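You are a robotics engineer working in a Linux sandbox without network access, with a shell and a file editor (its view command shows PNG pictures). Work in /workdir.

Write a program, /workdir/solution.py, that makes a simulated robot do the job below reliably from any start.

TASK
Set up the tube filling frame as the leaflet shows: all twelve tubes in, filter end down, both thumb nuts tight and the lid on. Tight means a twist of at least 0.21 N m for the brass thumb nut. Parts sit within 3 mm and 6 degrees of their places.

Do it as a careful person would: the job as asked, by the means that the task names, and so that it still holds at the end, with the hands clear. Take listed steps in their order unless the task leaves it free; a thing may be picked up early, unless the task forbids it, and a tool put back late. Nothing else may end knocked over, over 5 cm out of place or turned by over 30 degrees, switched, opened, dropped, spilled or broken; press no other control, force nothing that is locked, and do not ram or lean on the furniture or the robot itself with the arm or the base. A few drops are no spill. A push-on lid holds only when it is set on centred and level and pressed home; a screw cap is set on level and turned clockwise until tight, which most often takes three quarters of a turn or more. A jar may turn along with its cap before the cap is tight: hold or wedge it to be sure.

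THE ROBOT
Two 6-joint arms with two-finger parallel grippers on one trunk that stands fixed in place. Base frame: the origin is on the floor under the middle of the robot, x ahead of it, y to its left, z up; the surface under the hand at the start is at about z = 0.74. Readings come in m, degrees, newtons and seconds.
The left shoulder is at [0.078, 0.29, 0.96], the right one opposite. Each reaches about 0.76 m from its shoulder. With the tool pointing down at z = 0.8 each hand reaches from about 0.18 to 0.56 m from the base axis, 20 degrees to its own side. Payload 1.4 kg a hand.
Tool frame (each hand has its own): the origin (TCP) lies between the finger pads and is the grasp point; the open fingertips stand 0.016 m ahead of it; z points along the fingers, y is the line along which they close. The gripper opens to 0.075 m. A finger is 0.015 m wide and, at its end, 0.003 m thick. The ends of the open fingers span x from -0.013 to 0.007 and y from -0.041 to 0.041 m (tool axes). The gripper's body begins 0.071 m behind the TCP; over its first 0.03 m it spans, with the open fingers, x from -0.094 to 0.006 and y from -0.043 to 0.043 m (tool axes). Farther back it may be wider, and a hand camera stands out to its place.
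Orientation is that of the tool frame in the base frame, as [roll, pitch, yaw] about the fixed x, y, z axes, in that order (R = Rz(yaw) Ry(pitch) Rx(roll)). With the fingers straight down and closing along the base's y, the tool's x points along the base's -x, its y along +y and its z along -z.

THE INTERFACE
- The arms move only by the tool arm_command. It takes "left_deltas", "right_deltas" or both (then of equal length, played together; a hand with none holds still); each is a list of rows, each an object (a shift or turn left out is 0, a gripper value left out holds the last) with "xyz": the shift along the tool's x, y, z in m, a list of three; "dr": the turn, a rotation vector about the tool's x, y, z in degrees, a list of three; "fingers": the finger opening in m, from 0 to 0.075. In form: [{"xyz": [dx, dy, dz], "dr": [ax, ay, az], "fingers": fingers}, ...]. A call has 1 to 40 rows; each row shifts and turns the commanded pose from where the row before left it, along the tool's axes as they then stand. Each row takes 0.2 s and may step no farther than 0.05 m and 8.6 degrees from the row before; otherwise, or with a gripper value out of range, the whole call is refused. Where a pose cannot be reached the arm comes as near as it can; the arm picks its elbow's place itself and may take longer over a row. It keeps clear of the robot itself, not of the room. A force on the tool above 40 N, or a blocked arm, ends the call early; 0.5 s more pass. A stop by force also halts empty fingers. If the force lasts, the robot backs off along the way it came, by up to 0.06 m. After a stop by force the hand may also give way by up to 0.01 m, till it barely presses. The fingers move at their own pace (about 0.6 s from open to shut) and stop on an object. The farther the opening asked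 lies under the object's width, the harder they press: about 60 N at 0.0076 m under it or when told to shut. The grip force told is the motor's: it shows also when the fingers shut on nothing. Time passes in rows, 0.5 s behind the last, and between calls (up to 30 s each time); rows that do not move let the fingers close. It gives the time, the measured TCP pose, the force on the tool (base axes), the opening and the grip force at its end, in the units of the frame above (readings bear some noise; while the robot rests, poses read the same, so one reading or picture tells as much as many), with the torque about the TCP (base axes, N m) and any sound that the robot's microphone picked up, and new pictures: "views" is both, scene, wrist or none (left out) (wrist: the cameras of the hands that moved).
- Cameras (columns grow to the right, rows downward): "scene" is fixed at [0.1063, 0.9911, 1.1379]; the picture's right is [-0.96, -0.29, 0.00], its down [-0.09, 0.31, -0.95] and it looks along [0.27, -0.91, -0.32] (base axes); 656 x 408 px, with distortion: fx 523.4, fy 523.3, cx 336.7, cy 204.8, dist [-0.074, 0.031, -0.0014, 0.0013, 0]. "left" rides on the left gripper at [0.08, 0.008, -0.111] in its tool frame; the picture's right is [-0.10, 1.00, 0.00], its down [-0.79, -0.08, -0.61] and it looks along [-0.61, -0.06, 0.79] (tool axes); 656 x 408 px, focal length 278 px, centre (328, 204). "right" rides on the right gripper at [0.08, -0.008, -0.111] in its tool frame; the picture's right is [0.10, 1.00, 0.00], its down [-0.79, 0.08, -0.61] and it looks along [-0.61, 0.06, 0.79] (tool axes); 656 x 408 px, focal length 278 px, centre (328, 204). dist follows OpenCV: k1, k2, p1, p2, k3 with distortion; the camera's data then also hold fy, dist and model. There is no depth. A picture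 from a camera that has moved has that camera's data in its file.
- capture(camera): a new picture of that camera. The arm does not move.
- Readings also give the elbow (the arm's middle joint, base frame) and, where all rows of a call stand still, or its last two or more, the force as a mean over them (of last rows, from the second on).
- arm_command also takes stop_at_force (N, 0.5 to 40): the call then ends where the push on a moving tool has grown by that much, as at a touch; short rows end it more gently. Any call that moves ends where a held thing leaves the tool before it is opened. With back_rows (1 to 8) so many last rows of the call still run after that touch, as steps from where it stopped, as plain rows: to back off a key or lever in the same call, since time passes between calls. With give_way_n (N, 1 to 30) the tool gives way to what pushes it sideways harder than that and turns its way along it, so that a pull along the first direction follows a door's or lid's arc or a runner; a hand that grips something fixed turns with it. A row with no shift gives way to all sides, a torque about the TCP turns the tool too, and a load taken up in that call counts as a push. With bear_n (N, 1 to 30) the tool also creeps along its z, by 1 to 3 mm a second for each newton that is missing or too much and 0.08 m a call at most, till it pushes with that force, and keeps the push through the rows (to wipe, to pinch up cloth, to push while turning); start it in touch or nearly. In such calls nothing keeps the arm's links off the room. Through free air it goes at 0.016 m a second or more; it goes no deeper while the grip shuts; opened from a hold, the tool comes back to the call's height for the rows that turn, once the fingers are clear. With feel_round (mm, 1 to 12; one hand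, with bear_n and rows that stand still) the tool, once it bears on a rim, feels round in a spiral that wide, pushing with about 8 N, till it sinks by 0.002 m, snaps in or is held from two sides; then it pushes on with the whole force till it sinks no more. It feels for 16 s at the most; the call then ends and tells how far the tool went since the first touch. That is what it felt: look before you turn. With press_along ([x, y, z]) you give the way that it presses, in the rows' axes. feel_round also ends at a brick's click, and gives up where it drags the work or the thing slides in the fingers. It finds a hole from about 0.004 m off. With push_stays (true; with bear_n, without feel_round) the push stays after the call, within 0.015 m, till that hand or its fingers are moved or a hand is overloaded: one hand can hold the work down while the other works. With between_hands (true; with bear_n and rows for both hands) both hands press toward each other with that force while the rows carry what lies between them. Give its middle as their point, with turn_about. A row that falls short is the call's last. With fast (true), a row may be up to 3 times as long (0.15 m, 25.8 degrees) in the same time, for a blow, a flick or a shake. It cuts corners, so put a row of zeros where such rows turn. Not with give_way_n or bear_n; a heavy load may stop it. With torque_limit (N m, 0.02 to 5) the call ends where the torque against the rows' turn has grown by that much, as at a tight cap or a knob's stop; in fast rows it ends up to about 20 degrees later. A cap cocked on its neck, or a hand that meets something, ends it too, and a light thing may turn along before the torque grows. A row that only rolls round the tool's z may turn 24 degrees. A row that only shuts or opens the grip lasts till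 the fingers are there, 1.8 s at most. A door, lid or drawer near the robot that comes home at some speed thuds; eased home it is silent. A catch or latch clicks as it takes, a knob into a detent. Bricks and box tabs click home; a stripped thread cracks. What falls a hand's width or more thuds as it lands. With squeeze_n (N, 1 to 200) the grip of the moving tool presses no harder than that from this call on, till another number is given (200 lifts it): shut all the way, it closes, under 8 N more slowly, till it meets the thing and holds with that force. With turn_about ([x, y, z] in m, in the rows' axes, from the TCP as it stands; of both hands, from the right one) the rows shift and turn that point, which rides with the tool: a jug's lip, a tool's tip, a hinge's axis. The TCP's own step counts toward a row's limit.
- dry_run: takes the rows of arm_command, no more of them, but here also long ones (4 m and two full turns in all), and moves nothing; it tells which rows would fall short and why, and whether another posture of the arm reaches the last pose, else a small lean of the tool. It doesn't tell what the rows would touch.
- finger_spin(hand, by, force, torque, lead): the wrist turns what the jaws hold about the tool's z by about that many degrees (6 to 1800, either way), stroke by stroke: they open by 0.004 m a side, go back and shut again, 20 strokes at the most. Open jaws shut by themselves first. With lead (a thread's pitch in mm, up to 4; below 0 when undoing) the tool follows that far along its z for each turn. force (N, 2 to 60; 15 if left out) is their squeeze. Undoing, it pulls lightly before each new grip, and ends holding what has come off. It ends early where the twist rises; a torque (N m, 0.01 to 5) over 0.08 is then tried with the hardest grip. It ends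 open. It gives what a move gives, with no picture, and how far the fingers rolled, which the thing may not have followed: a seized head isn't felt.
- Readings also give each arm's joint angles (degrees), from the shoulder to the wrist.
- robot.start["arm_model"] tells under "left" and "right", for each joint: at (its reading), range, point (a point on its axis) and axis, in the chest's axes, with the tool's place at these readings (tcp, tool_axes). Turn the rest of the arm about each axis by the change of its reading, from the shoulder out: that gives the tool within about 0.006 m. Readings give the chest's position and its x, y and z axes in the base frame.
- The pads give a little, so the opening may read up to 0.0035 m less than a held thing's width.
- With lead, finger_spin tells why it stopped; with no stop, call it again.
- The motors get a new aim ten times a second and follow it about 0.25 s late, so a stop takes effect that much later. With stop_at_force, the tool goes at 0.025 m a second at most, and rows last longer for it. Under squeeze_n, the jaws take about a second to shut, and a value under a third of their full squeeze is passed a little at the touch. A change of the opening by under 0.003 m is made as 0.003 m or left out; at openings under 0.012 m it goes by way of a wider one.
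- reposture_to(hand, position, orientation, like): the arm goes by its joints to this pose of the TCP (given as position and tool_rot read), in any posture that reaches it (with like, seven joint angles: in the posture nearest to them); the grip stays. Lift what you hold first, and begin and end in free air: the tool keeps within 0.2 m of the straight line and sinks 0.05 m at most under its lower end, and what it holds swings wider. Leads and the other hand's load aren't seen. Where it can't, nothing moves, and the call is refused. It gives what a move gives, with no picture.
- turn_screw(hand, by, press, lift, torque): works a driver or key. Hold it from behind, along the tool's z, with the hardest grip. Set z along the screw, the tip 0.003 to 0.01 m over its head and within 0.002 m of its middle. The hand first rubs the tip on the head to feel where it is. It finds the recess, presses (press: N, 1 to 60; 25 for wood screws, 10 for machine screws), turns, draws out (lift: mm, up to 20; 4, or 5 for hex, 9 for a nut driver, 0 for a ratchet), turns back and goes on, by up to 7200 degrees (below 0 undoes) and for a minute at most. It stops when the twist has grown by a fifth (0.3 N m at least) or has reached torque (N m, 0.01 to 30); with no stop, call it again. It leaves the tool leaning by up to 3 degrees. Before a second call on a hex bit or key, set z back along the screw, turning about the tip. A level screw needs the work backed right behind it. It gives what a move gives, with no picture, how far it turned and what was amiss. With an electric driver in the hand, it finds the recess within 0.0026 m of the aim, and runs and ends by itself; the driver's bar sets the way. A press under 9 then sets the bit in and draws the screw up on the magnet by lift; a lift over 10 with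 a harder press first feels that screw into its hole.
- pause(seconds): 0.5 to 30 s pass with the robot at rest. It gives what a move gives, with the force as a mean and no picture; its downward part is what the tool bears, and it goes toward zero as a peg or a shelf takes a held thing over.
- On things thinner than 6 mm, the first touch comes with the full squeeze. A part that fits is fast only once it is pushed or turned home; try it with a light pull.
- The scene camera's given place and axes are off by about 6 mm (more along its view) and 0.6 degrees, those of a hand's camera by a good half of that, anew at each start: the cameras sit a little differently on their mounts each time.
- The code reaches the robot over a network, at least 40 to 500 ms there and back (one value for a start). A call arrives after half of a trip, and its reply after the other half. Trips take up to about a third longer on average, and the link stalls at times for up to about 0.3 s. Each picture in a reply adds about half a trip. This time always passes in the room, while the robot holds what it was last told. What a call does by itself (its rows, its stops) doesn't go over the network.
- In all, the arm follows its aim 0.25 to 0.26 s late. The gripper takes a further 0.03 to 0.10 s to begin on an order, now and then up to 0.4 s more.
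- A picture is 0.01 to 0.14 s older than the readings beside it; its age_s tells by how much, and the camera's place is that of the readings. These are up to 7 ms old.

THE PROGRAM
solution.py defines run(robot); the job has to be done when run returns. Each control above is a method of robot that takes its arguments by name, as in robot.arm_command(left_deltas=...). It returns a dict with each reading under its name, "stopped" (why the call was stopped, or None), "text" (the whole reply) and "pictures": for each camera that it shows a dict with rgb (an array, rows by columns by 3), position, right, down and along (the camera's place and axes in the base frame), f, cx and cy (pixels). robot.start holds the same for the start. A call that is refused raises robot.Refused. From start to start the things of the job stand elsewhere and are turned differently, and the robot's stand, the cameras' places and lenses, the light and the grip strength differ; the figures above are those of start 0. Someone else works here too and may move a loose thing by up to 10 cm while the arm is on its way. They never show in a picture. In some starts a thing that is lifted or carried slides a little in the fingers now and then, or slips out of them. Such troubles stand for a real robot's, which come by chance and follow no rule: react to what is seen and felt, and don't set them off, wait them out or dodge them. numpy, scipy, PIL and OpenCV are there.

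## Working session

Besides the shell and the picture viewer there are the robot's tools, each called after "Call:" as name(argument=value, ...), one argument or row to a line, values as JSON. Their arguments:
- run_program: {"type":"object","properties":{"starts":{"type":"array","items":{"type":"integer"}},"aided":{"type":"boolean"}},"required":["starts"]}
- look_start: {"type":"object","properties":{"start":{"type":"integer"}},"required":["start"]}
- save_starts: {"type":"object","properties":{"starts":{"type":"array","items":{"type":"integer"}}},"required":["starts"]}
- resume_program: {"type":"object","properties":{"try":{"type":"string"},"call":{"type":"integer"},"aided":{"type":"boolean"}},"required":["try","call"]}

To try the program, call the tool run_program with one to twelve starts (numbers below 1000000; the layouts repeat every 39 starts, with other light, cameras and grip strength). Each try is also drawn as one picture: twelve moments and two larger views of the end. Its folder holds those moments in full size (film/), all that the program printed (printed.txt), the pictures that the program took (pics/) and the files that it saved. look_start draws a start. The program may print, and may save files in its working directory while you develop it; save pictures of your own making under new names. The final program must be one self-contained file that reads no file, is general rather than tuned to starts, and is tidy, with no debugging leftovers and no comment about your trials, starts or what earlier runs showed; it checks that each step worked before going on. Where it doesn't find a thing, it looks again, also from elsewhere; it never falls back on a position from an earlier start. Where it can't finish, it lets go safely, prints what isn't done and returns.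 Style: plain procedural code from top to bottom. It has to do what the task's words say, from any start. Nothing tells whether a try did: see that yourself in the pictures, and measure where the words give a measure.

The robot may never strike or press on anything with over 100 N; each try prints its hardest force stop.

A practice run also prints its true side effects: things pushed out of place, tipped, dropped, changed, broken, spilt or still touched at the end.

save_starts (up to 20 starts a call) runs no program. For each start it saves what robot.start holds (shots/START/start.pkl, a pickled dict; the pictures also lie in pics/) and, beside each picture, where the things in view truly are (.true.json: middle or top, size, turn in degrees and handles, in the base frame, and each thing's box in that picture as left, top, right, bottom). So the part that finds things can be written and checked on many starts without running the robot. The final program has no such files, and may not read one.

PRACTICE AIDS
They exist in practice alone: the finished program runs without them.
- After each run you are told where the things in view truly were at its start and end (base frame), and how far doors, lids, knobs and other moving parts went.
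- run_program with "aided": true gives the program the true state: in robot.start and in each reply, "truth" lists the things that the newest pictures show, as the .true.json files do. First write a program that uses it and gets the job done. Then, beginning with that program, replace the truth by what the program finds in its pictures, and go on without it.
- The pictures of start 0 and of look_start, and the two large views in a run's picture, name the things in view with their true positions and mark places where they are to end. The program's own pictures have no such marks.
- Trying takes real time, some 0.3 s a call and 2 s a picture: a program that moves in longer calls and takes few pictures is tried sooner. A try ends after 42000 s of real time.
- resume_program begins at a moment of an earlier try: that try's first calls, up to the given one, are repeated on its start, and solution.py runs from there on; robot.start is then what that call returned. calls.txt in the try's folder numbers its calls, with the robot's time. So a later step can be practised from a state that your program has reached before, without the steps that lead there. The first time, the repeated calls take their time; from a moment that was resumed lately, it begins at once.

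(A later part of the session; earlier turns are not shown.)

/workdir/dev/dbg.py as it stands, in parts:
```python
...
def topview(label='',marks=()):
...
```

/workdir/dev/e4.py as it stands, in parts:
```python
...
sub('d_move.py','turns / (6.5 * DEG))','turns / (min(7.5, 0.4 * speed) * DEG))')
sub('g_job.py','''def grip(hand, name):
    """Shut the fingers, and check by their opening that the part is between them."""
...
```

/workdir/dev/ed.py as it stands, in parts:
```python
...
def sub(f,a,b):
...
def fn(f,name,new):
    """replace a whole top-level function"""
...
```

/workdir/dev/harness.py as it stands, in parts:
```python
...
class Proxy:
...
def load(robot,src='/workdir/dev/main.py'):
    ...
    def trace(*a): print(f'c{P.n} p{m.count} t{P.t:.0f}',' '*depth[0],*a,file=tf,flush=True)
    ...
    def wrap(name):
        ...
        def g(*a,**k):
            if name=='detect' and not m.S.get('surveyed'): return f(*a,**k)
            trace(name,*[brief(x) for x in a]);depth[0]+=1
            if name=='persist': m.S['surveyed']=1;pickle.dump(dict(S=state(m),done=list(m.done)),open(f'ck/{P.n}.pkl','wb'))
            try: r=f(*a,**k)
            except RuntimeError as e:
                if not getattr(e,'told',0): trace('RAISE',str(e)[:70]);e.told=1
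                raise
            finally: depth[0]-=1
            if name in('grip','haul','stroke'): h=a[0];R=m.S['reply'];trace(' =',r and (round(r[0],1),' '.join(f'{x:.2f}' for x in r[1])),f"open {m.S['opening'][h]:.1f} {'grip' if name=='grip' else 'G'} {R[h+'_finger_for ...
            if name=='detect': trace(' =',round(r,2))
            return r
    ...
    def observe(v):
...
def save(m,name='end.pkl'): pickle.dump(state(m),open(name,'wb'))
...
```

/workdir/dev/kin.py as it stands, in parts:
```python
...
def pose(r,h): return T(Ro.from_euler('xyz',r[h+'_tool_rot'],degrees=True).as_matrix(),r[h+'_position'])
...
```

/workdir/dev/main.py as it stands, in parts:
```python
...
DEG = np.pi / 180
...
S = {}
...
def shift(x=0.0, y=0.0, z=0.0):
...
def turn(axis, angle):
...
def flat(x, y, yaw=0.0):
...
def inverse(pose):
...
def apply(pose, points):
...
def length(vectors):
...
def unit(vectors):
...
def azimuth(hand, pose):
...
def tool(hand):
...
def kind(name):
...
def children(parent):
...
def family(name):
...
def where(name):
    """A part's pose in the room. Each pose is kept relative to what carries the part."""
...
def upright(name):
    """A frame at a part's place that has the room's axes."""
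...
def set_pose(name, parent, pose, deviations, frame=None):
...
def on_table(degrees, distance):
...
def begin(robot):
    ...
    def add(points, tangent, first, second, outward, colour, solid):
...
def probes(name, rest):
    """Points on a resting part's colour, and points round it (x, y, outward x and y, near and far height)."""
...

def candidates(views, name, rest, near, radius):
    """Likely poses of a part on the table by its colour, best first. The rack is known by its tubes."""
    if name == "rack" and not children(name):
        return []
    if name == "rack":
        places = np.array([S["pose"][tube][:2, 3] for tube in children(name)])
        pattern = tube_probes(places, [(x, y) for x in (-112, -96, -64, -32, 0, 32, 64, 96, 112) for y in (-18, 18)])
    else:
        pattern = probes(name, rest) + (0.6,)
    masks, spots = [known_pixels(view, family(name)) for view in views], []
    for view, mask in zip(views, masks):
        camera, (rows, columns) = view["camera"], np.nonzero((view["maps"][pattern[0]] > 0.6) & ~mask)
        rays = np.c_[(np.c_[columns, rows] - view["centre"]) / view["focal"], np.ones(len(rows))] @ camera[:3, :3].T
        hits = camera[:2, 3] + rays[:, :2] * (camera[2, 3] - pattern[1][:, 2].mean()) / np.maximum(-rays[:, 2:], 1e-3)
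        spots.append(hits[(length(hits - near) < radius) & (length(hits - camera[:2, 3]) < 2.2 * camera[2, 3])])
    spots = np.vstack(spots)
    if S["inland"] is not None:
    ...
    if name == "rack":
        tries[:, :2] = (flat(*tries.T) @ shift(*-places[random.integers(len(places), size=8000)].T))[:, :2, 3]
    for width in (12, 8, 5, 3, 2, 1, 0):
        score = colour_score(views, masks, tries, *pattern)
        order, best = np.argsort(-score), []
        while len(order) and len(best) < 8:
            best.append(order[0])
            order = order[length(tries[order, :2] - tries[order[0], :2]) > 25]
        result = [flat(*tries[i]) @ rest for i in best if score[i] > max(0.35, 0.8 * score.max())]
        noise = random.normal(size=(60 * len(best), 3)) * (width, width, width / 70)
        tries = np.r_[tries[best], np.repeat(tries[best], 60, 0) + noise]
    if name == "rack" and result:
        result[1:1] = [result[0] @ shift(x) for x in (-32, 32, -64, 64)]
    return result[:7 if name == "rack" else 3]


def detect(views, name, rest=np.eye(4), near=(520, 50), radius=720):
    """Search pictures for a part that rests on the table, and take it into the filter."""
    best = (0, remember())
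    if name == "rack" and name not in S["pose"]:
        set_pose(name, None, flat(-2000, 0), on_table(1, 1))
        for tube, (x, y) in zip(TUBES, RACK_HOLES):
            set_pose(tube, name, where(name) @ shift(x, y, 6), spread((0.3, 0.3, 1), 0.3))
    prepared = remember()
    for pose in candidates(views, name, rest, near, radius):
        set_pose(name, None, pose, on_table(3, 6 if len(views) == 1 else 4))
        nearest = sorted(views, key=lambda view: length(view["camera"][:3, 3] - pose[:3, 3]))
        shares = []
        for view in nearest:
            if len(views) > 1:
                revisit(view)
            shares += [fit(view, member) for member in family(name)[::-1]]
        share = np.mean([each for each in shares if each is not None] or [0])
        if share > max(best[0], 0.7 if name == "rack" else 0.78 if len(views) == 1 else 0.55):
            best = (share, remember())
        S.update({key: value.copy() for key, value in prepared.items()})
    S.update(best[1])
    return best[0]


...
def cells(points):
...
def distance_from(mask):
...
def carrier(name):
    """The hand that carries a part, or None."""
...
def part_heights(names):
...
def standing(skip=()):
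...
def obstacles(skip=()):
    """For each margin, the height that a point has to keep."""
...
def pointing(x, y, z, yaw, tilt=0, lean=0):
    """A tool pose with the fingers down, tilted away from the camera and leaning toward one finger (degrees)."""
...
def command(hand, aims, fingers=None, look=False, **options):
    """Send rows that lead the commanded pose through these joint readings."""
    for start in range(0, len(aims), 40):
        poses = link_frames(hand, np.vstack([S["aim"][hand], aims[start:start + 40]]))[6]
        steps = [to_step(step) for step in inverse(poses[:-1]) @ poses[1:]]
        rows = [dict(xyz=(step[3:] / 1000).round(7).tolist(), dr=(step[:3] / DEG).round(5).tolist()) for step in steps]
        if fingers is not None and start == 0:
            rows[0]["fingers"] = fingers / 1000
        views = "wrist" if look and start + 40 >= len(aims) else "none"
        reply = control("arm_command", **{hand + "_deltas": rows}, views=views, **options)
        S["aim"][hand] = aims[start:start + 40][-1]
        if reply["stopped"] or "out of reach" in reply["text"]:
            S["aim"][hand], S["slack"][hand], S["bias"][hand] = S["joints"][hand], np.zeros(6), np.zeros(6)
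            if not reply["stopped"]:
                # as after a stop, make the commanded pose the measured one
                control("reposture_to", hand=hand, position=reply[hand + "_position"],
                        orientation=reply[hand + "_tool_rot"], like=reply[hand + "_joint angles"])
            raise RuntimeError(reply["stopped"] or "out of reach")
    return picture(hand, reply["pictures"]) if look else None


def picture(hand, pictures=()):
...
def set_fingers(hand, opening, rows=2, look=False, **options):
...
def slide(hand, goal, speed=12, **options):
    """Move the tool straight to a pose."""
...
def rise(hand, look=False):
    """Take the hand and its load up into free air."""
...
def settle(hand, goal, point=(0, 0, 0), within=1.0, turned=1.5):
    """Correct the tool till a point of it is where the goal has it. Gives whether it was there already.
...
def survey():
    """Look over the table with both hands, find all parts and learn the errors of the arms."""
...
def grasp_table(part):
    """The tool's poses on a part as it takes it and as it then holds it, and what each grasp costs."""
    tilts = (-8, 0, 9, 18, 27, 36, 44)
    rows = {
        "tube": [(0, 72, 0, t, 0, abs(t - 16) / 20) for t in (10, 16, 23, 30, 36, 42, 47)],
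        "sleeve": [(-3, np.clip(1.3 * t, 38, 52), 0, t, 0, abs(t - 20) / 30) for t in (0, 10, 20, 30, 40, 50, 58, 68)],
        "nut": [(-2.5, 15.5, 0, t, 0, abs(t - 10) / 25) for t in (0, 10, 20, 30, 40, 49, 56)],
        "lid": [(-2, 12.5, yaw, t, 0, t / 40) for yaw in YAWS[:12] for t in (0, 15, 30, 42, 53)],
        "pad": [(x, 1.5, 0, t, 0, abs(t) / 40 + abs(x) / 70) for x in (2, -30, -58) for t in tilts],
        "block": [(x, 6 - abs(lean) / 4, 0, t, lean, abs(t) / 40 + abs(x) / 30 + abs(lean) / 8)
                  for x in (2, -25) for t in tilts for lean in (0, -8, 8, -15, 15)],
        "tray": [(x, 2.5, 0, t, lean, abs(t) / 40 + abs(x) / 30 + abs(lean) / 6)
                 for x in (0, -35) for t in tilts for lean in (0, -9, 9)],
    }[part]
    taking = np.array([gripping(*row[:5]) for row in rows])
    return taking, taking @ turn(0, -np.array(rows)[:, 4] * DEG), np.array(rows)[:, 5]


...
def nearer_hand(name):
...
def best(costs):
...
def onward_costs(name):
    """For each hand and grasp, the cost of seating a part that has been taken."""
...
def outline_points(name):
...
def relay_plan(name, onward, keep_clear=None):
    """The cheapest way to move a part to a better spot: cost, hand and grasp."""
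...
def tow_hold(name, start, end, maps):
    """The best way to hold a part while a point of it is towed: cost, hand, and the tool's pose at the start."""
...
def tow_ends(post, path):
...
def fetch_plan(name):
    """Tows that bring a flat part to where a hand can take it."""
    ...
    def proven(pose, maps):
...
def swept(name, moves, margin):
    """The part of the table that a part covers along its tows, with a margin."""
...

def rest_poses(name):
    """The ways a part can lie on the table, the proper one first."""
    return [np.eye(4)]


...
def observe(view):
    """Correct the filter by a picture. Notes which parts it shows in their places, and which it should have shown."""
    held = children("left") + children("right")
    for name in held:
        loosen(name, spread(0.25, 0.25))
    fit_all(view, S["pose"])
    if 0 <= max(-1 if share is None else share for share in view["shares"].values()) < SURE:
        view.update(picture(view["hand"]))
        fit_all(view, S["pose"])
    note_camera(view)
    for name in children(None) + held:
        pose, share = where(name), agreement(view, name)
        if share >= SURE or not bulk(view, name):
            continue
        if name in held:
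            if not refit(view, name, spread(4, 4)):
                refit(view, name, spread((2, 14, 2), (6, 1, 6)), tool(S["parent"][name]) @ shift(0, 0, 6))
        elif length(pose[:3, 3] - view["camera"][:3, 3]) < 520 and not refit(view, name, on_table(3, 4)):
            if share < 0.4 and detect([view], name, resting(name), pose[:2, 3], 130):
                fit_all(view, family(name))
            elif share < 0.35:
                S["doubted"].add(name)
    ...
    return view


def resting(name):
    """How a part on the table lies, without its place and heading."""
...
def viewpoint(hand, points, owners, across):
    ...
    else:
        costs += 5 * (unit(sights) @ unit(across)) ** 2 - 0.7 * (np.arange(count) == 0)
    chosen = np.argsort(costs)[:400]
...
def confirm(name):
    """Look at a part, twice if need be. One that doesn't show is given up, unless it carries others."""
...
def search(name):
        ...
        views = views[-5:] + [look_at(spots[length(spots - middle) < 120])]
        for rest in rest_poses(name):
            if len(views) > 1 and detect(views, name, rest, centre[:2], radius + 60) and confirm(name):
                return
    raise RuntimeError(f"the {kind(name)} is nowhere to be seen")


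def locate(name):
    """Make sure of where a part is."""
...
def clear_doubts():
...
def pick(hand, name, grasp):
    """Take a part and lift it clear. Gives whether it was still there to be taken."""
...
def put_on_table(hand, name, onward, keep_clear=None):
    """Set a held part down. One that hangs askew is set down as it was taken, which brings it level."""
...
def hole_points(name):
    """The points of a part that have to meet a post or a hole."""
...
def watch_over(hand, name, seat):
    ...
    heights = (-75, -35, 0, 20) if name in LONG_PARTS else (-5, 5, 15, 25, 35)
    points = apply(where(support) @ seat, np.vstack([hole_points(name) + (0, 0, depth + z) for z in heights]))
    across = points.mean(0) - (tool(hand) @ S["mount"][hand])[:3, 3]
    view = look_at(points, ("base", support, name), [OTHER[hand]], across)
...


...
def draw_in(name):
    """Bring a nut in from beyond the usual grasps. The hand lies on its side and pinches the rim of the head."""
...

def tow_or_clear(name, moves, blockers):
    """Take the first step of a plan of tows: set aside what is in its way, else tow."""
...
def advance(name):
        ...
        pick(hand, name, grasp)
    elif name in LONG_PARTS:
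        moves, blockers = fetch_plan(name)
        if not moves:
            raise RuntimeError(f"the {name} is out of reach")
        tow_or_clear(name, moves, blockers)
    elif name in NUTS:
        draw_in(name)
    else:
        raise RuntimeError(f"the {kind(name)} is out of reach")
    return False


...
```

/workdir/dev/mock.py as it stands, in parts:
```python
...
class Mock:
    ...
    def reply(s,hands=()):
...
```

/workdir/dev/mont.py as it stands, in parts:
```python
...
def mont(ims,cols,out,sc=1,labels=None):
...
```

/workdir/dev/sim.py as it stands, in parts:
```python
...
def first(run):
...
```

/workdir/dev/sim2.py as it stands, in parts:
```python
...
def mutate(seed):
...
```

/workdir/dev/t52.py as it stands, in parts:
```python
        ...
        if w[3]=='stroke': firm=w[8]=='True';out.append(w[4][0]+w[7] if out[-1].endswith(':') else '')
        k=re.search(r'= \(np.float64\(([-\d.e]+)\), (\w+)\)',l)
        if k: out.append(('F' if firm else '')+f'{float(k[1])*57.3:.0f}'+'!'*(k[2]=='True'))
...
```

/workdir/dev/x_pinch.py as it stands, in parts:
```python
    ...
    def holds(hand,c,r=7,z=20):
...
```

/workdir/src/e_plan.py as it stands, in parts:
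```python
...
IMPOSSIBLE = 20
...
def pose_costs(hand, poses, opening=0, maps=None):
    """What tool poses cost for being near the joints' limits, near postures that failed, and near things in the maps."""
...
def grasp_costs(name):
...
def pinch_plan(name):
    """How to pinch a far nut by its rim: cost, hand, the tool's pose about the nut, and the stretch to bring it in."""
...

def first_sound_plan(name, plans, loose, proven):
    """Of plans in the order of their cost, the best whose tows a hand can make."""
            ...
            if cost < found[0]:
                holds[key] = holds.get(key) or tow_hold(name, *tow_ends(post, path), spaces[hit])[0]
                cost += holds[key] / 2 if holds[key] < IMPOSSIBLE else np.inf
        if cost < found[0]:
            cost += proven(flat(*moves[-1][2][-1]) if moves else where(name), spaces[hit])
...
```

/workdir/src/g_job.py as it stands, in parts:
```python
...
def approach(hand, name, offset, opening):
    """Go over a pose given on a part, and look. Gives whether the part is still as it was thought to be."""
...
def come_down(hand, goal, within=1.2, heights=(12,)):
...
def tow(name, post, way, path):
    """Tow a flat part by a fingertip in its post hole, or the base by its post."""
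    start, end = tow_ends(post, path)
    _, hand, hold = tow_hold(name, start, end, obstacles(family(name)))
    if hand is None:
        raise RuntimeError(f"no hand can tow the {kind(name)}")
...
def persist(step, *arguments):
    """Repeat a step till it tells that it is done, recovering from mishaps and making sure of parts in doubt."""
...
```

```bash
cd /workdir/dev; export PYTHONPATH=.:$PYTHONPATH; cat ed.py; cat > /tmp/e1.py <<'E'
from ed import *
B,D,E_,F,G=[f'/workdir/src/{n}.py' for n in('b_see','d_move','e_plan','f_watch','g_job')]
fn(B,'probes','''def probes(name):
    """Points on a standing part's colour, and points round it (x, y, outward x and y, near and far height)."""
    _, colour, _, _, half_x, half_y, bottom, top = SOLIDS[kind(name)][0]
    xs, ys = (np.linspace(-1, 1, 2 + int(h / 12)) * max(0.62 * h, h - 6) if h > 5 else [0] for h in (half_x, half_y))
    inside = [(x, y, top - 1) for x in xs for y in ys]
    if top - bottom > 40:
        inside += [(0, 0, z) for z in np.linspace(5, top - 12, 6)]
    around = [(x, k * (half_y + 7), 0, k, 0, top) for x in xs for k in (-1, 1)]
    around += [(k * (half_x + 7), y, k, 0, 0, top) for y in ys for k in (-1, 1)]
    return colour, np.array(inside), np.array(around)
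''')
sub(B,'def candidates(views, name, rest, near, radius):','def candidates(views, name, near, radius):')
sub(B,'probes(name, rest) + (0.6,)','probes(name) + (0.6,)')
sub(B,'flat(*tries[i]) @ rest for','flat(*tries[i]) for')
sub(B,'def detect(views, name, rest=np.eye(4), near=(520, 50), radius=720):\n    """Search pictures for a part that rests on the table, and take it into the filter."""',
 'def detect(views, name, near=(520, 50), radius=720, tipped=()):\n    """Search pictures for a part on the table, upright or tipped in one of these ways, and take it into the filter."""')
sub(B,'''    for pose in candidates(views, name, rest, near, radius):
        set_pose(name, None, pose, on_table(3, 6 if len(views) == 1 else 4))
''','''    for rest, pose in itertools.product([np.eye(4), *tipped], candidates(views, name, near, radius)):
        lying = rest[2, 2] < 1
        if lying and best[0] > 0.85:
            break
        set_pose(name, None, pose @ rest, on_table(12 if lying else 3, 6 if len(views) == 1 else 4))
''')
sub(B,"share = np.mean([each for each in shares if each is not None] or [0])\n        if share > max(best","share = np.mean([each for each in shares if each is not None] or [0]) - 0.05 * lying\n        if share > max(best")
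fn(F,'rest_poses','''def tipped_poses(name):
    """The ways a part may lie after a fall: a nut on head and neck, or on its head's rim."""
    lying = (shift(-15, 0, 8.6) @ turn(1, 71.8 * DEG), shift(-15, 0, 14.25) @ turn(1, 90 * DEG)) if name in NUTS else ()
    return [turn(2, yaw * DEG) @ pose for pose in lying for yaw in YAWS[::2]]
''')
fn(F,'resting','')
sub(F,'detect([view], name, resting(name), pose[:2, 3], 130)','detect([view], name, pose[:2, 3], 130, tipped_poses(name))')
sub(F,'''        for rest in rest_poses(name):
            if len(views) > 1 and detect(views, name, rest, centre[:2], radius + 60) and confirm(name):
                return
''','''        if len(views) > 1 and detect(views, name, centre[:2], radius + 60, tipped_poses(name)) and confirm(name):
            return
''')
sub(F,"- 0.7 * (np.arange(count) == 0)","+ (1 if S[\"failures\"] else -0.7) * (np.arange(count) == 0)")
sub(E_,'''        "nut": [(-2.5, 15.5, 0, t, 0, abs(t - 10) / 25) for t in (0, 10, 20, 30, 40, 49, 56)],
''','''        "nut": [(-2.5, 15.5, 0, t, 0, abs(t - 10) / 25) for t in (0, 10, 20, 30, 40, 49, 56)]
        + [(-2.5 * np.sign(t), 14, 0, t, 0, 2 + abs(t) / 25) for t in (-70, -55, -42, -30, 64, 76)],
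''')
sub(D,'''            raise RuntimeError(reply["stopped"] or "out of reach")
''','''            if reply["stopped"] or np.any(np.round(steps, 6)):
                raise RuntimeError(reply["stopped"] or "out of reach")
''')
sub(G,'''    points = apply(where(support) @ seat, np.vstack([hole_points(name) + (0, 0, depth + z) for z in heights]))
''','''    round_about = [(x, y, depth + z) for z in heights for x, y in ((-7, 0), (7, 0), (0, -7), (0, 7))]
    points = apply(where(support) @ seat, (hole_points(name)[:, None] + round_about).reshape(-1, 3))
''')
fn(G,'tow_or_clear','''def set_aside(name, onward, keep_clear):
    """Move a part out of an area. Gives whether a hand can do that."""
    _, hand, grasp = relay_plan(name, onward, keep_clear)
    if hand and pick(hand, name, grasp):
        put_on_table(hand, name, onward, keep_clear)
    return hand is not None


def tow_or_clear(name, moves, blockers):
    """Take the first step of a plan of tows: set aside what is in its way, else tow."""
    onward, margin = (grasp_costs, 60) if name == "base" else (onward_costs, 25)
    if not blockers:
        tow(name, *moves[0])
    elif not any(set_aside(other, onward(other), swept(name, moves, margin)) for other in blockers):
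        raise RuntimeError(f"the way of the {name} can't be cleared")


def bring_in(name):
    """One step toward having a part in reach that no hand can take where it is."""
    moves, blockers = fetch_plan(name) if name in LONG_PARTS else ([], [])
    if moves:
        return tow_or_clear(name, moves, blockers)
    lane, neighbours = lane_to(name)
    if any(set_aside(other, onward_costs(other), lane) for other in neighbours):
        return
    if neighbours and reach_to(neighbours[0]) < reach_to(name) - 30:
        bring_in(neighbours[0])
    elif name in NUTS and where(name)[2, 2] > 0.9:
        draw_in(name)
    else:
        raise RuntimeError(f"the {kind(name)} is out of reach")
''')
sub(G,'''    elif name in LONG_PARTS:
        moves, blockers = fetch_plan(name)
        if not moves:
            raise RuntimeError(f"the {name} is out of reach")
        tow_or_clear(name, moves, blockers)
    elif name in NUTS:
        draw_in(name)
    else:
        raise RuntimeError(f"the {kind(name)} is out of reach")
    return False
''','''    else:
        bring_in(name)
    return False
''')
s=open(E_).read()
s+='''

def reach_to(name):
    return length((where(name) - SHOULDER[nearer_hand(name)])[:2, 3])


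def lane_to(name):
    """The part of the table that a hand needs to reach for a far part, and the loose parts on it, nearest first."""
    points, area = apply(where(name), outline_points(name)), np.zeros(GRID_SHAPE, bool)
    area[cells(np.linspace(points, points + 160 * unit(SHOULDER[nearer_hand(name)][:3, 3] - points), 12))] = True
    gaps = distance_from(area)
    loose = [other for other in children(None) if other not in (name, "rack", "base")]
    return gaps < 50, sorted((other for other in loose if gaps[part_heights([other]) > 0].min() < 50), key=reach_to)
'''
open(E_,'w').write(s)
E
python3 /tmp/e1.py && python3 -c "import build" && grep -n "detect(\|rest_poses\|resting" ../src/*.py; python3 sim2.py 34 77 79 83 | cut -c1-330;  python3 sim.py 041_start229 041_start215 | cut -c1-300
```

```text
import re
def sub(f,a,b):
    p='/workdir/src/'+f;s=open(p).read();assert s.count(a)==1,(f,s.count(a),a);open(p,'w').write(s.replace(a,b))
def fn(f,name,new):
    """replace a whole top-level function"""
    p='/workdir/src/'+f;s=open(p).read();k=re.search(r'^def '+name+r'\(.*?(?=^\S|\Z)',s[:],re.S|re.M) if 0 else None
    i=s.index('\ndef '+name+'(')+1;j=re.compile(r'\n\n\n(?=\S)|\n*\Z').search(s,i)
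    open(p,'w').write(s[:i]+new.strip('\n')+s[j.start():] if new.strip() else s[:i]+s[j.end():])
34:231 28s 272M 76c stage:rlid stage:rnut 1 stage:lsleeve 1 tow:base168 tow:base144 st10.1 RETRY(the pad is out of reach) RETRY(the pad is out of reach) RETRY(the pad is out of reach) RETRY(the pad is out of reach) RETRY(the pad is out of reach) RETRY(the pad is out of reach) FAIL pad the pad is out of reach
77:221 27s 277M 76c stage:rnut 1 stage:rsleeve 1 tow:base72 tow:base192 tow:base120 st2.3 RETRY(the pad is out of reach) RETRY(the pad is out of reach) RETRY(the pad is out of reach) RETRY(the pad is out of reach) RETRY(the pad is out of reach) RETRY(the pad is out of reach) FAIL pad the pad is out of reach
79:226 29s 285M 311c stage:rsleeve 1 tow:base168 tow:base168 st8.0 stage:lblock tow:pad240 l:pad(drop23) l:block(drop41) r:sleeve 1 r:sleeve 2 RETRY(the tray is out of reach) RETRY(the tray is out of reach) RETRY(the tray is out of reach) RETRY(the tray is out of reach) RETRY(the tray is out of reach) RETRY(the tray is out of re
83:232 17s 285M 44c tow:base192 tow:base192 st7.4 RETRY(the pad is out of reach) RETRY(the pad is out of reach) RETRY(the pad is out of reach) RETRY(the pad is out of reach) RETRY(the pad is out of reach) RETRY(the pad is out of reach) FAIL pad the pad is out of reach
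041_start229 18s 254M 260c tow:base48 tow:base120 st2.2 tow:pad96 l:pad(drop17) l:block l:sleeve 1 RETRY(the sleeve is out of reach) RETRY(the sleeve is out of reach) RETRY(the sleeve is out of reach) RETRY(the sleeve is out of reach) RETRY(the sleeve is out of reach) RETRY(the sleeve is out of reac
041_start215 28s 276M 486c stage:lblock stage:rnut 2 stage:rsleeve 1 stage:lsleeve 2 tow:base192 tow:base144 st4.0 tow:pad96 l:pad(drop23) l:block(drop17) r:sleeve 1 l:sleeve 2 tow:tray72 r:tray draw621 r:nut 1 r:nut 2 r33 l40 r:lidTraceback (most recent call last):
  File "/tmp/e1.py", line 3, in <module>
    fn(B,'probes','''def probes(name):
    ~~^^^^^^^^^^^^^^^^^^^^^^^^^^^^^^^^
        """Points on a standing part's colour, and points round it (x, y, outward x and y, near and far height)."""
        ^^^^^^^^^^^^^^^^^^^^^^^^^^^^^^^^^^^^^^^^^^^^^^^^^^^^^^^^^^^^^^^^^^^^^^^^^^^^^^^^^^^^^^^^^^^^^^^^^^^^^^^^^^^
    ...<7 lines>...
        return colour, np.array(inside), np.array(around)
        ^^^^^^^^^^^^^^^^^^^^^^^^^^^^^^^^^^^^^^^^^^^^^^^^^
    ''')
    ^^^^
  File "/workdir/dev/ed.py", line 6, in fn
    p='/workdir/src/'+f;s=open(p).read();k=re.search(r'^def '+name+r'\(.*?(?=^\S|\Z)',s[:],re.S|re.M) if 0 else None
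                          ~~~~^^^
FileNotFoundError: [Errno 2] No such file or directory: '/workdir/src//workdir/src/b_see.py'
```

```bash
cd /workdir/dev; export PYTHONPATH=.:$PYTHONPATH; sed -i "s#f'/workdir/src/{n}.py'#f'{n}.py'#; s#open(E_)#open('/workdir/src/'+E_)#; s#open(E_,'w')#open('/workdir/src/'+E_,'w')#" /tmp/e1.py; python3 /tmp/e1.py && python3 -c "import build" && grep -n "rest_poses\|resting" ../src/*.py; (python3 sim2.py 34 77 79 83 | cut -c1-330) & python3 sim.py 041_start229 041_start215 | cut -c1-300; wait
```

```text
041_start229 24s 263M 415c tow:base48 tow:base120 st2.2 tow:pad96 l:pad(drop17) l:block l:sleeve 1 stage:rtray r:sleeve 2 r:tray r:nut 1 l:nut 2 l40 l40 r:lid
041_start215 34s 268M 499c stage:lblock stage:rnut 2 stage:rsleeve 1 stage:lsleeve 2 tow:base192 tow:base144 st4.0 tow:pad96 l:pad(drop23) l:block(drop17) r:sleeve 1 l:sleeve 2 tow:tray72 r:tray stage:rlid draw617 r:nut 1 r:nut 2 r33 l40 r:lid
34:231 47s 282M 509c stage:rlid stage:rnut 1 stage:lsleeve 1 tow:base168 tow:base144 st10.1 tow:block120 stage:lblock tow:pad48 tow:pad216 l:pad(drop41) l:block(drop29) l:sleeve 1 r:sleeve 2 tow:tray216 r:tray r:nut 1 r:nut 2 r40 l33 r:lid
77:221 42s 296M 497c stage:rnut 1 stage:rsleeve 1 tow:base72 tow:base192 tow:base120 st2.3 tow:block240 tow:pad48 tow:pad96 l:pad(drop47) l:block r:sleeve 1 r:sleeve 2 stage:rnut 2 tow:tray96 r:tray r:nut 1 l:nut 2 l40 l40 r:lid
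79:226 36s 297M 318c stage:rsleeve 1 tow:base168 tow:base168 st8.0 stage:lblock tow:pad240 l:pad(drop23) l:block(drop41) r:sleeve 1 r:sleeve 2 stage:rlid RETRY(the tray is out of reach) RETRY(the tray is out of reach) RETRY(the tray is out of reach) RETRY(the tray is out of reach) RETRY(the tray is out of reach) RETRY(the tray i
83:232 27s 297M 54c tow:base192 tow:base192 st7.4 stage:lblock RETRY(the pad is out of reach) RETRY(the pad is out of reach) RETRY(the pad is out of reach) RETRY(the pad is out of reach) RETRY(the pad is out of reach) RETRY(the pad is out of reach) FAIL pad the pad is out of reach
```

```bash
cd /workdir/dev; export PYTHONPATH=.:$PYTHONPATH; cat > t67.py <<'E'
import sys,build,sim2,sim
from dbg import *
ims=[]
for seed,name in ((83,'pad'),(79,'tray')):
    sim.dry(sim2.RUNS[seed%len(sim2.RUNS)],0,lambda:sim2.mutate(seed))
    m.S.update(pickle.load(open('/tmp/simend.pkl','rb')));pickle.dump({k:v for k,v in m.S.items() if k!='robot'},open(f'/tmp/end{seed}.pkl','wb'))
    fs=m.first_sound_plan
    def f(n,plans,loose,proven):
        print(len(plans),loose,[round(p[0],1) for p in plans[:400:50]])
        marks=[(n,m.flat(*p[2][-1][2][-1]),(255,255,255)) for p in plans[:400:40] if p[2]]
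        for p in plans[:400:50]:
            maps=m.obstacles(m.family(n)+[o for i,o in enumerate(loose) if p[1]>>i&1])
            print(round(p[0],1),p[1],[(post,(w*10).round(),len(pa),round(m.tow_hold(n,*m.tow_ends(post,pa),maps)[0],1)) for post,w,pa in p[2]],p[2] and proven(m.flat(*p[2][-1][2][-1]),maps))
        ims.append(topview(seed,marks));return fs(n,plans,loose,proven)
    m.first_sound_plan=f;m.fetch_plan(name);m.first_sound_plan=fs
mont(ims,2,'/workdir/v/m.png')
E
python3 t67.py | cut -c1-230 | sed 's/np.float64//g; s/np.int64//g; s/array//g'
```

```text
83:232 27s 280M 54c tow:base192 tow:base192 st7.4 stage:lblock RETRY(the pad is out of reach) RETRY(the pad is out of reach) RETRY(the pad is out of reach) RETRY(the pad is out of reach) RETRY(the pad is out of reach) RETRY(the pa
969 ['block', 'lid', 'nut 1', 'nut 2', 'sleeve 1', 'sleeve 2'] [(5.1), (5.7), (6.0), (6.5), (6.6), (6.6), (6.7), (6.7)]
5.1 0 [((-112), ([-10.,   0.]), 21, inf)] 0.4109372422854487
5.7 0 [((-112), ([-10.,   3.]), 15, inf), ((-112), ([-10.,   0.]), 13, (0.4))] 0.5333214970690707
6.0 0 [((-112), ([-9.,  5.]), 17, inf), ((-112), ([-7., -7.]), 19, (22.1))] 1.6527567828488339
6.5 0 [((-112), ([-10.,   0.]), 15, inf), ((-112), ([-10.,   0.]), 7, (0.4)), ((-112), ([-10.,  -3.]), 3, (0.6))] 0.533312663255189
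6.6 0 [((-112), ([-10.,   0.]), 15, inf), ((-112), ([-7., -7.]), 7, (0.5)), ((-112), ([-9.,  5.]), 5, (0.4))] 0.5195868067758393
6.6 0 [((-112), ([-9.,  5.]), 17, inf), ((-112), ([-7., -7.]), 9, (0.8))] 0.4267352934582296
6.7 0 [((-112), ([-10.,   3.]), 15, inf), ((-112), ([-10.,  -3.]), 9, (0.5)), ((-112), ([-7.,  7.]), 5, (0.5))] 0.5333225519972515
6.7 0 [((112), ([-5., -9.]), 3, (3.4)), ((-112), ([-10.,   0.]), 21, (25.6)), ((-112), ([-10.,   3.]), 7, (0.9))] 0.566643271634987
79:226 37s 287M 318c stage:rsleeve 1 tow:base168 tow:base168 st8.0 stage:lblock tow:pad240 l:pad(drop23) l:block(drop41) r:sleeve 1 r:sleeve 2 stage:rlid RETRY(the tray is out of reach) RETRY(the tray is out of reach) RETRY(the tr
935 ['lid', 'nut 1'] [(3.5), (4.4), (4.5), (4.6), (4.6), (4.8), (5.4), (5.4)]
3.5 0 [((112), ([-10.,   3.]), 21, inf)] 0.46666666666666656
4.4 0 [((112), ([-10.,   3.]), 19, inf), ((112), ([-10.,  -3.]), 9, (0.2))] 0.40000000000000013
4.5 0 [((112), ([-10.,   3.]), 13, inf), ((112), ([-10.,   0.]), 9, (0.5))] 0.4666666666666668
4.6 0 [((112), ([-10.,  -3.]), 19, inf), ((112), ([-9.,  5.]), 3, (0.2))] 1.353180387596007
4.6 0 [((112), ([-10.,   0.]), 17, inf)] 0.46022830414647053
4.8 0 [((112), ([-10.,   3.]), 21, inf), ((112), ([ -0., -10.]), 7, (0.5))] 0.46666666666666656
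5.4 0 [((112), ([-10.,  -3.]), 13, inf), ((112), ([-10.,   3.]), 11, (0.5)), ((112), ([-5.,  9.]), 3, (0.4))] 0.3999999999999999
5.4 0 [((112), ([-10.,  -3.]), 19, inf), ((112), ([-7.,  7.]), 3, (0.3)), ((112), ([-5.,  9.]), 5, (0.4))] 0.38432899531391573
```

View /workdir/v/m.png

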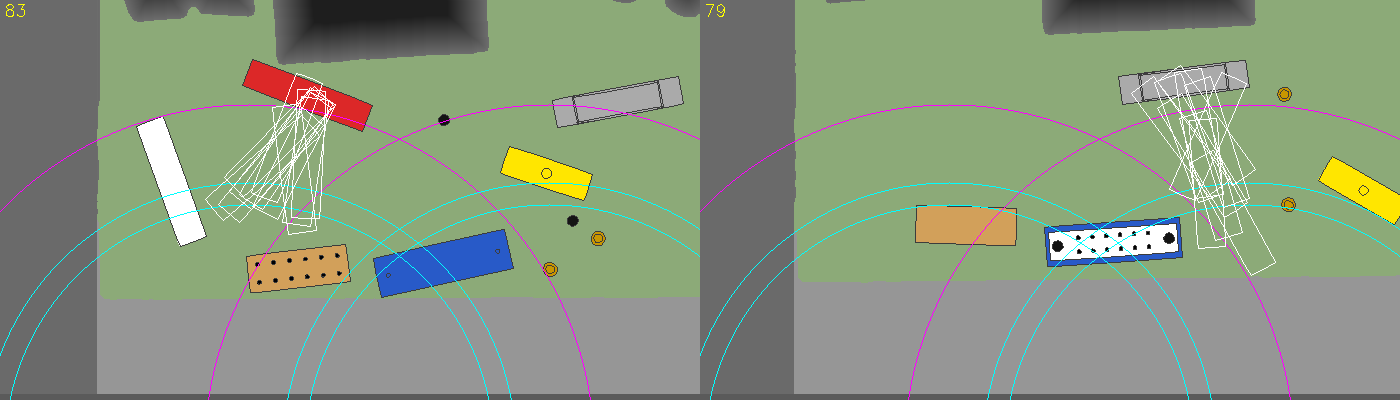

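```bash
cd /workdir/dev; export PYTHONPATH=.:$PYTHONPATH; cat > /tmp/e2.py <<'E'
from ed import *
sub('e_plan.py','''def first_sound_plan(''','''def tow_cost(name, post, path, maps):
    """The cost of a tow, made in halves where no hold serves for all of it, and the states of its first stretch."""
    cost, half = tow_hold(name, *tow_ends(post, path), maps)[0], len(path) // 2
    if cost < IMPOSSIBLE or half < 3:
        return cost / 2 if cost < IMPOSSIBLE else np.inf, path
    cost, stretch = tow_cost(name, post, path[:half + 1], maps)
    return cost if cost == np.inf else cost + 2 + tow_cost(name, post, path[half:], maps)[0], stretch


def first_sound_plan(''')
sub('e_plan.py','''                holds[key] = holds.get(key) or tow_hold(name, *tow_ends(post, path), spaces[hit])[0]
                cost += holds[key] / 2 if holds[key] < IMPOSSIBLE else np.inf
''','''                holds[key] = holds.get(key) or tow_cost(name, post, path, spaces[hit])[0]
                cost += holds[key]
''')
sub('g_job.py','''    start, end = tow_ends(post, path)
    _, hand, hold = tow_hold(name, start, end, obstacles(family(name)))
''','''    maps = obstacles(family(name))
    path = tow_cost(name, post, path, maps)[1]
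    start, end = tow_ends(post, path)
    _, hand, hold = tow_hold(name, start, end, maps)
''')
E
python3 /tmp/e2.py && python3 -c "import build"; (python3 sim2.py 83 79 | cut -c1-330) & python3 sim2.py 34 77 | cut -c1-300; wait
cat > x_nut.py <<'E'
import harness,numpy as np,traceback
def tip(m,name):
    """knock a nut over with the shut fingers"""
    S=m.S;hand=m.nearer_hand(name);c=m.upright(name);rng=np.random.default_rng(int(S['joints']['left'][0]*1e6)%1000+len(S['last']));maps=m.obstacles([name]);best=(99,)
    for a in rng.uniform(0,6.28,30):
        w=np.array([np.cos(a),np.sin(a)])
        for tilt in (10,30,45):
            g=m.pointing(0,0,23,m.azimuth(hand,c)/m.DEG,tilt)@m.shift(0,0,-16);P=m.shift(*np.outer(w,(-28,0,10)))@c@g
            k=m.pose_costs(hand,P,0,maps).max()+tilt/100+20*(m.distance_from(m.part_heights(m.standing([name]))>0)[m.cells(c[:3,3]+(*35*w,0))]<35)+20*(S['inland'][m.cells(c[:3,3]+(*40*w,0))]<30)
            if k<best[0]: best=(k,P)
        if best[0]<5: break
    if best[0]>20: return False
    P=best[1];m.approach(hand,name,m.inverse(m.where(name))@P[0],0);m.come_down(hand,P[0]);m.slide(hand,P[2],8);m.rise(hand);S['doubted'].add(name);return True
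def erect(m,name):
    S=m.S;hand=m.carrier(name)
    if hand: m.put_on_table(hand,name,m.grasp_costs(name));return False
    if m.where(name)[2,2]>.9: return True
    c,hand,grasp=m.relay_plan(name,m.grasp_costs(name));m.trace('ERECT',round(c,1),'axis',m.where(name)[:3,2],'reach',round(m.reach_to(name)),hand and np.degrees(np.arccos(-(m.where(name)@grasp[0])[2,2])).round(),hand and np.degrees(np.arcsin(grasp[0][2,0])).round())
    if not hand: raise RuntimeError('no plan')
    m.pick(hand,name,grasp);return False
def run(robot):
    m,P=harness.load(robot);m.begin(P);m.survey();m.S['surveyed']=1;S=m.S;DEG=m.DEG;out=[];m.print=lambda *a:m.trace('PRINT',' '.join(map(str,a))[:60])
    far=max(m.NUTS,key=m.reach_to)
    try:
      if m.reach_to(far)>700:
        name=far
        for i in range(6):
            _,hand,hold,stretch=m.pinch_plan(name);back=m.shift(*20*m.unit(stretch));away=-m.unit(stretch)
            def tell(t): R=S['reply'];d=m.apply(m.tool(hand),(1,0,16))-m.where(name)[:3,3];m.trace(' ',t,f"r {d[:2]@away:.1f} l {d[:2]@(-away[1],away[0]):.1f} z {d[2]:.1f} tilt {np.degrees(np.arccos(-m.tool(hand)[2,2])):.0f} open {S['opening'][hand]:.1f} grip {R[hand+'_finger_force']}",R[hand+'_contact_force'])
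            m.trace('PINCH',round(m.reach_to(name)));m.approach(hand,name,m.inverse(m.where(name))@back@m.upright(name)@hold,26)
            m.come_down(hand,back@m.upright(name)@hold);m.observe(m.picture(hand));m.slide(hand,m.upright(name)@hold,3,rest=2);m.settle(hand,m.upright(name)@hold,(1,0,16),1.2);tell('blind')
            m.observe(m.picture(hand));tell('at');t0=m.tool(hand);sq=(20,200)[(i+int(abs(S['mount']['left'][0,3])*1e3))%2]
            m.set_fingers(hand,0,6,look=True,squeeze_n=sq);tell(f'shut{sq}');ok=9<S['opening'][hand]<16
            try:
                if ok: m.slide(hand,m.shift(0,0,7)@t0,4,look=True);tell('lift');m.slide(hand,m.shift(0,0,2)@t0,4);tell('down')
            except RuntimeError: tell('LOST');ok=False
            m.set_fingers(hand,26,4,look=True);m.set_pose(name,None,m.shift(*(m.tool(hand)-t0)[:2,3])@m.where(name),m.on_table(2,6))
            m.slide(hand,m.shift(*-25*away,2)@m.tool(hand),6)
            if name not in m.observe(m.rise(hand,look=True))['shown']: m.locate(name)
            up=m.where(name)[2,2]>.9;m.trace('RESULT',ok,up);out.append(f'{sq}:{int(ok)}{int(up)}')
            if not up: break
      for name in [n for n in m.NUTS if m.reach_to(n)<640]*2:
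        if not tip(m,name): out.append('notip');continue
        m.clear_doubts();z=m.where(name)[2,2];m.trace('TIPPED',round(z,2));m.persist(erect,m,name) if 0 else m.persist(lambda n:erect(m,n),name);out.append(f'z{z:.1f}ok')
    except RuntimeError as e: out.append(str(e))
    except Exception: print(traceback.format_exc()[-500:])
    harness.save(m);print(out)
E
cat > ../solution.py <<'E'
import sys;sys.path.insert(0,'/workdir/dev')
from x_nut import run
E
```

```text
83:232 55s 279M 472c tow:base192 tow:base192 st7.4 stage:lblock tow:pad72 tow:pad120 tow:pad120 l:pad(drop22) l:block(drop28) r:sleeve 1 r:sleeve 2 stage:rlid tow:tray240 r:tray r:nut 1 r:nut 2 r40 l40 r:lid
79:226 44s 287M 318c stage:rsleeve 1 tow:base168 tow:base168 st8.0 stage:lblock tow:pad240 l:pad(drop23) l:block(drop41) r:sleeve 1 r:sleeve 2 stage:rlid RETRY(the tray is out of reach) RETRY(the tray is out of reach) RETRY(the tray is out of reach) RETRY(the tray is out of reach) RETRY(the tray is out of reach) RETRY(the tray i
34:231 58s 276M 510c stage:rlid stage:rnut 1 stage:lsleeve 1 tow:base168 tow:base144 st10.1 tow:pad96 tow:pad24 tow:pad216 r:pad(drop47) tow:block120 l:block(drop29) l:sleeve 1 r:sleeve 2 tow:tray216 r:tray r:nut 1 r:nut 2 r40 l33 r:lid
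77:221 49s 284M 497c stage:rnut 1 stage:rsleeve 1 tow:base72 tow:base192 tow:base120 st2.3 tow:block240 tow:pad48 tow:pad96 l:pad(drop47) l:block r:sleeve 1 r:sleeve 2 stage:rnut 2 tow:tray96 r:tray r:nut 1 l:nut 2 l40 l40 r:lid
```

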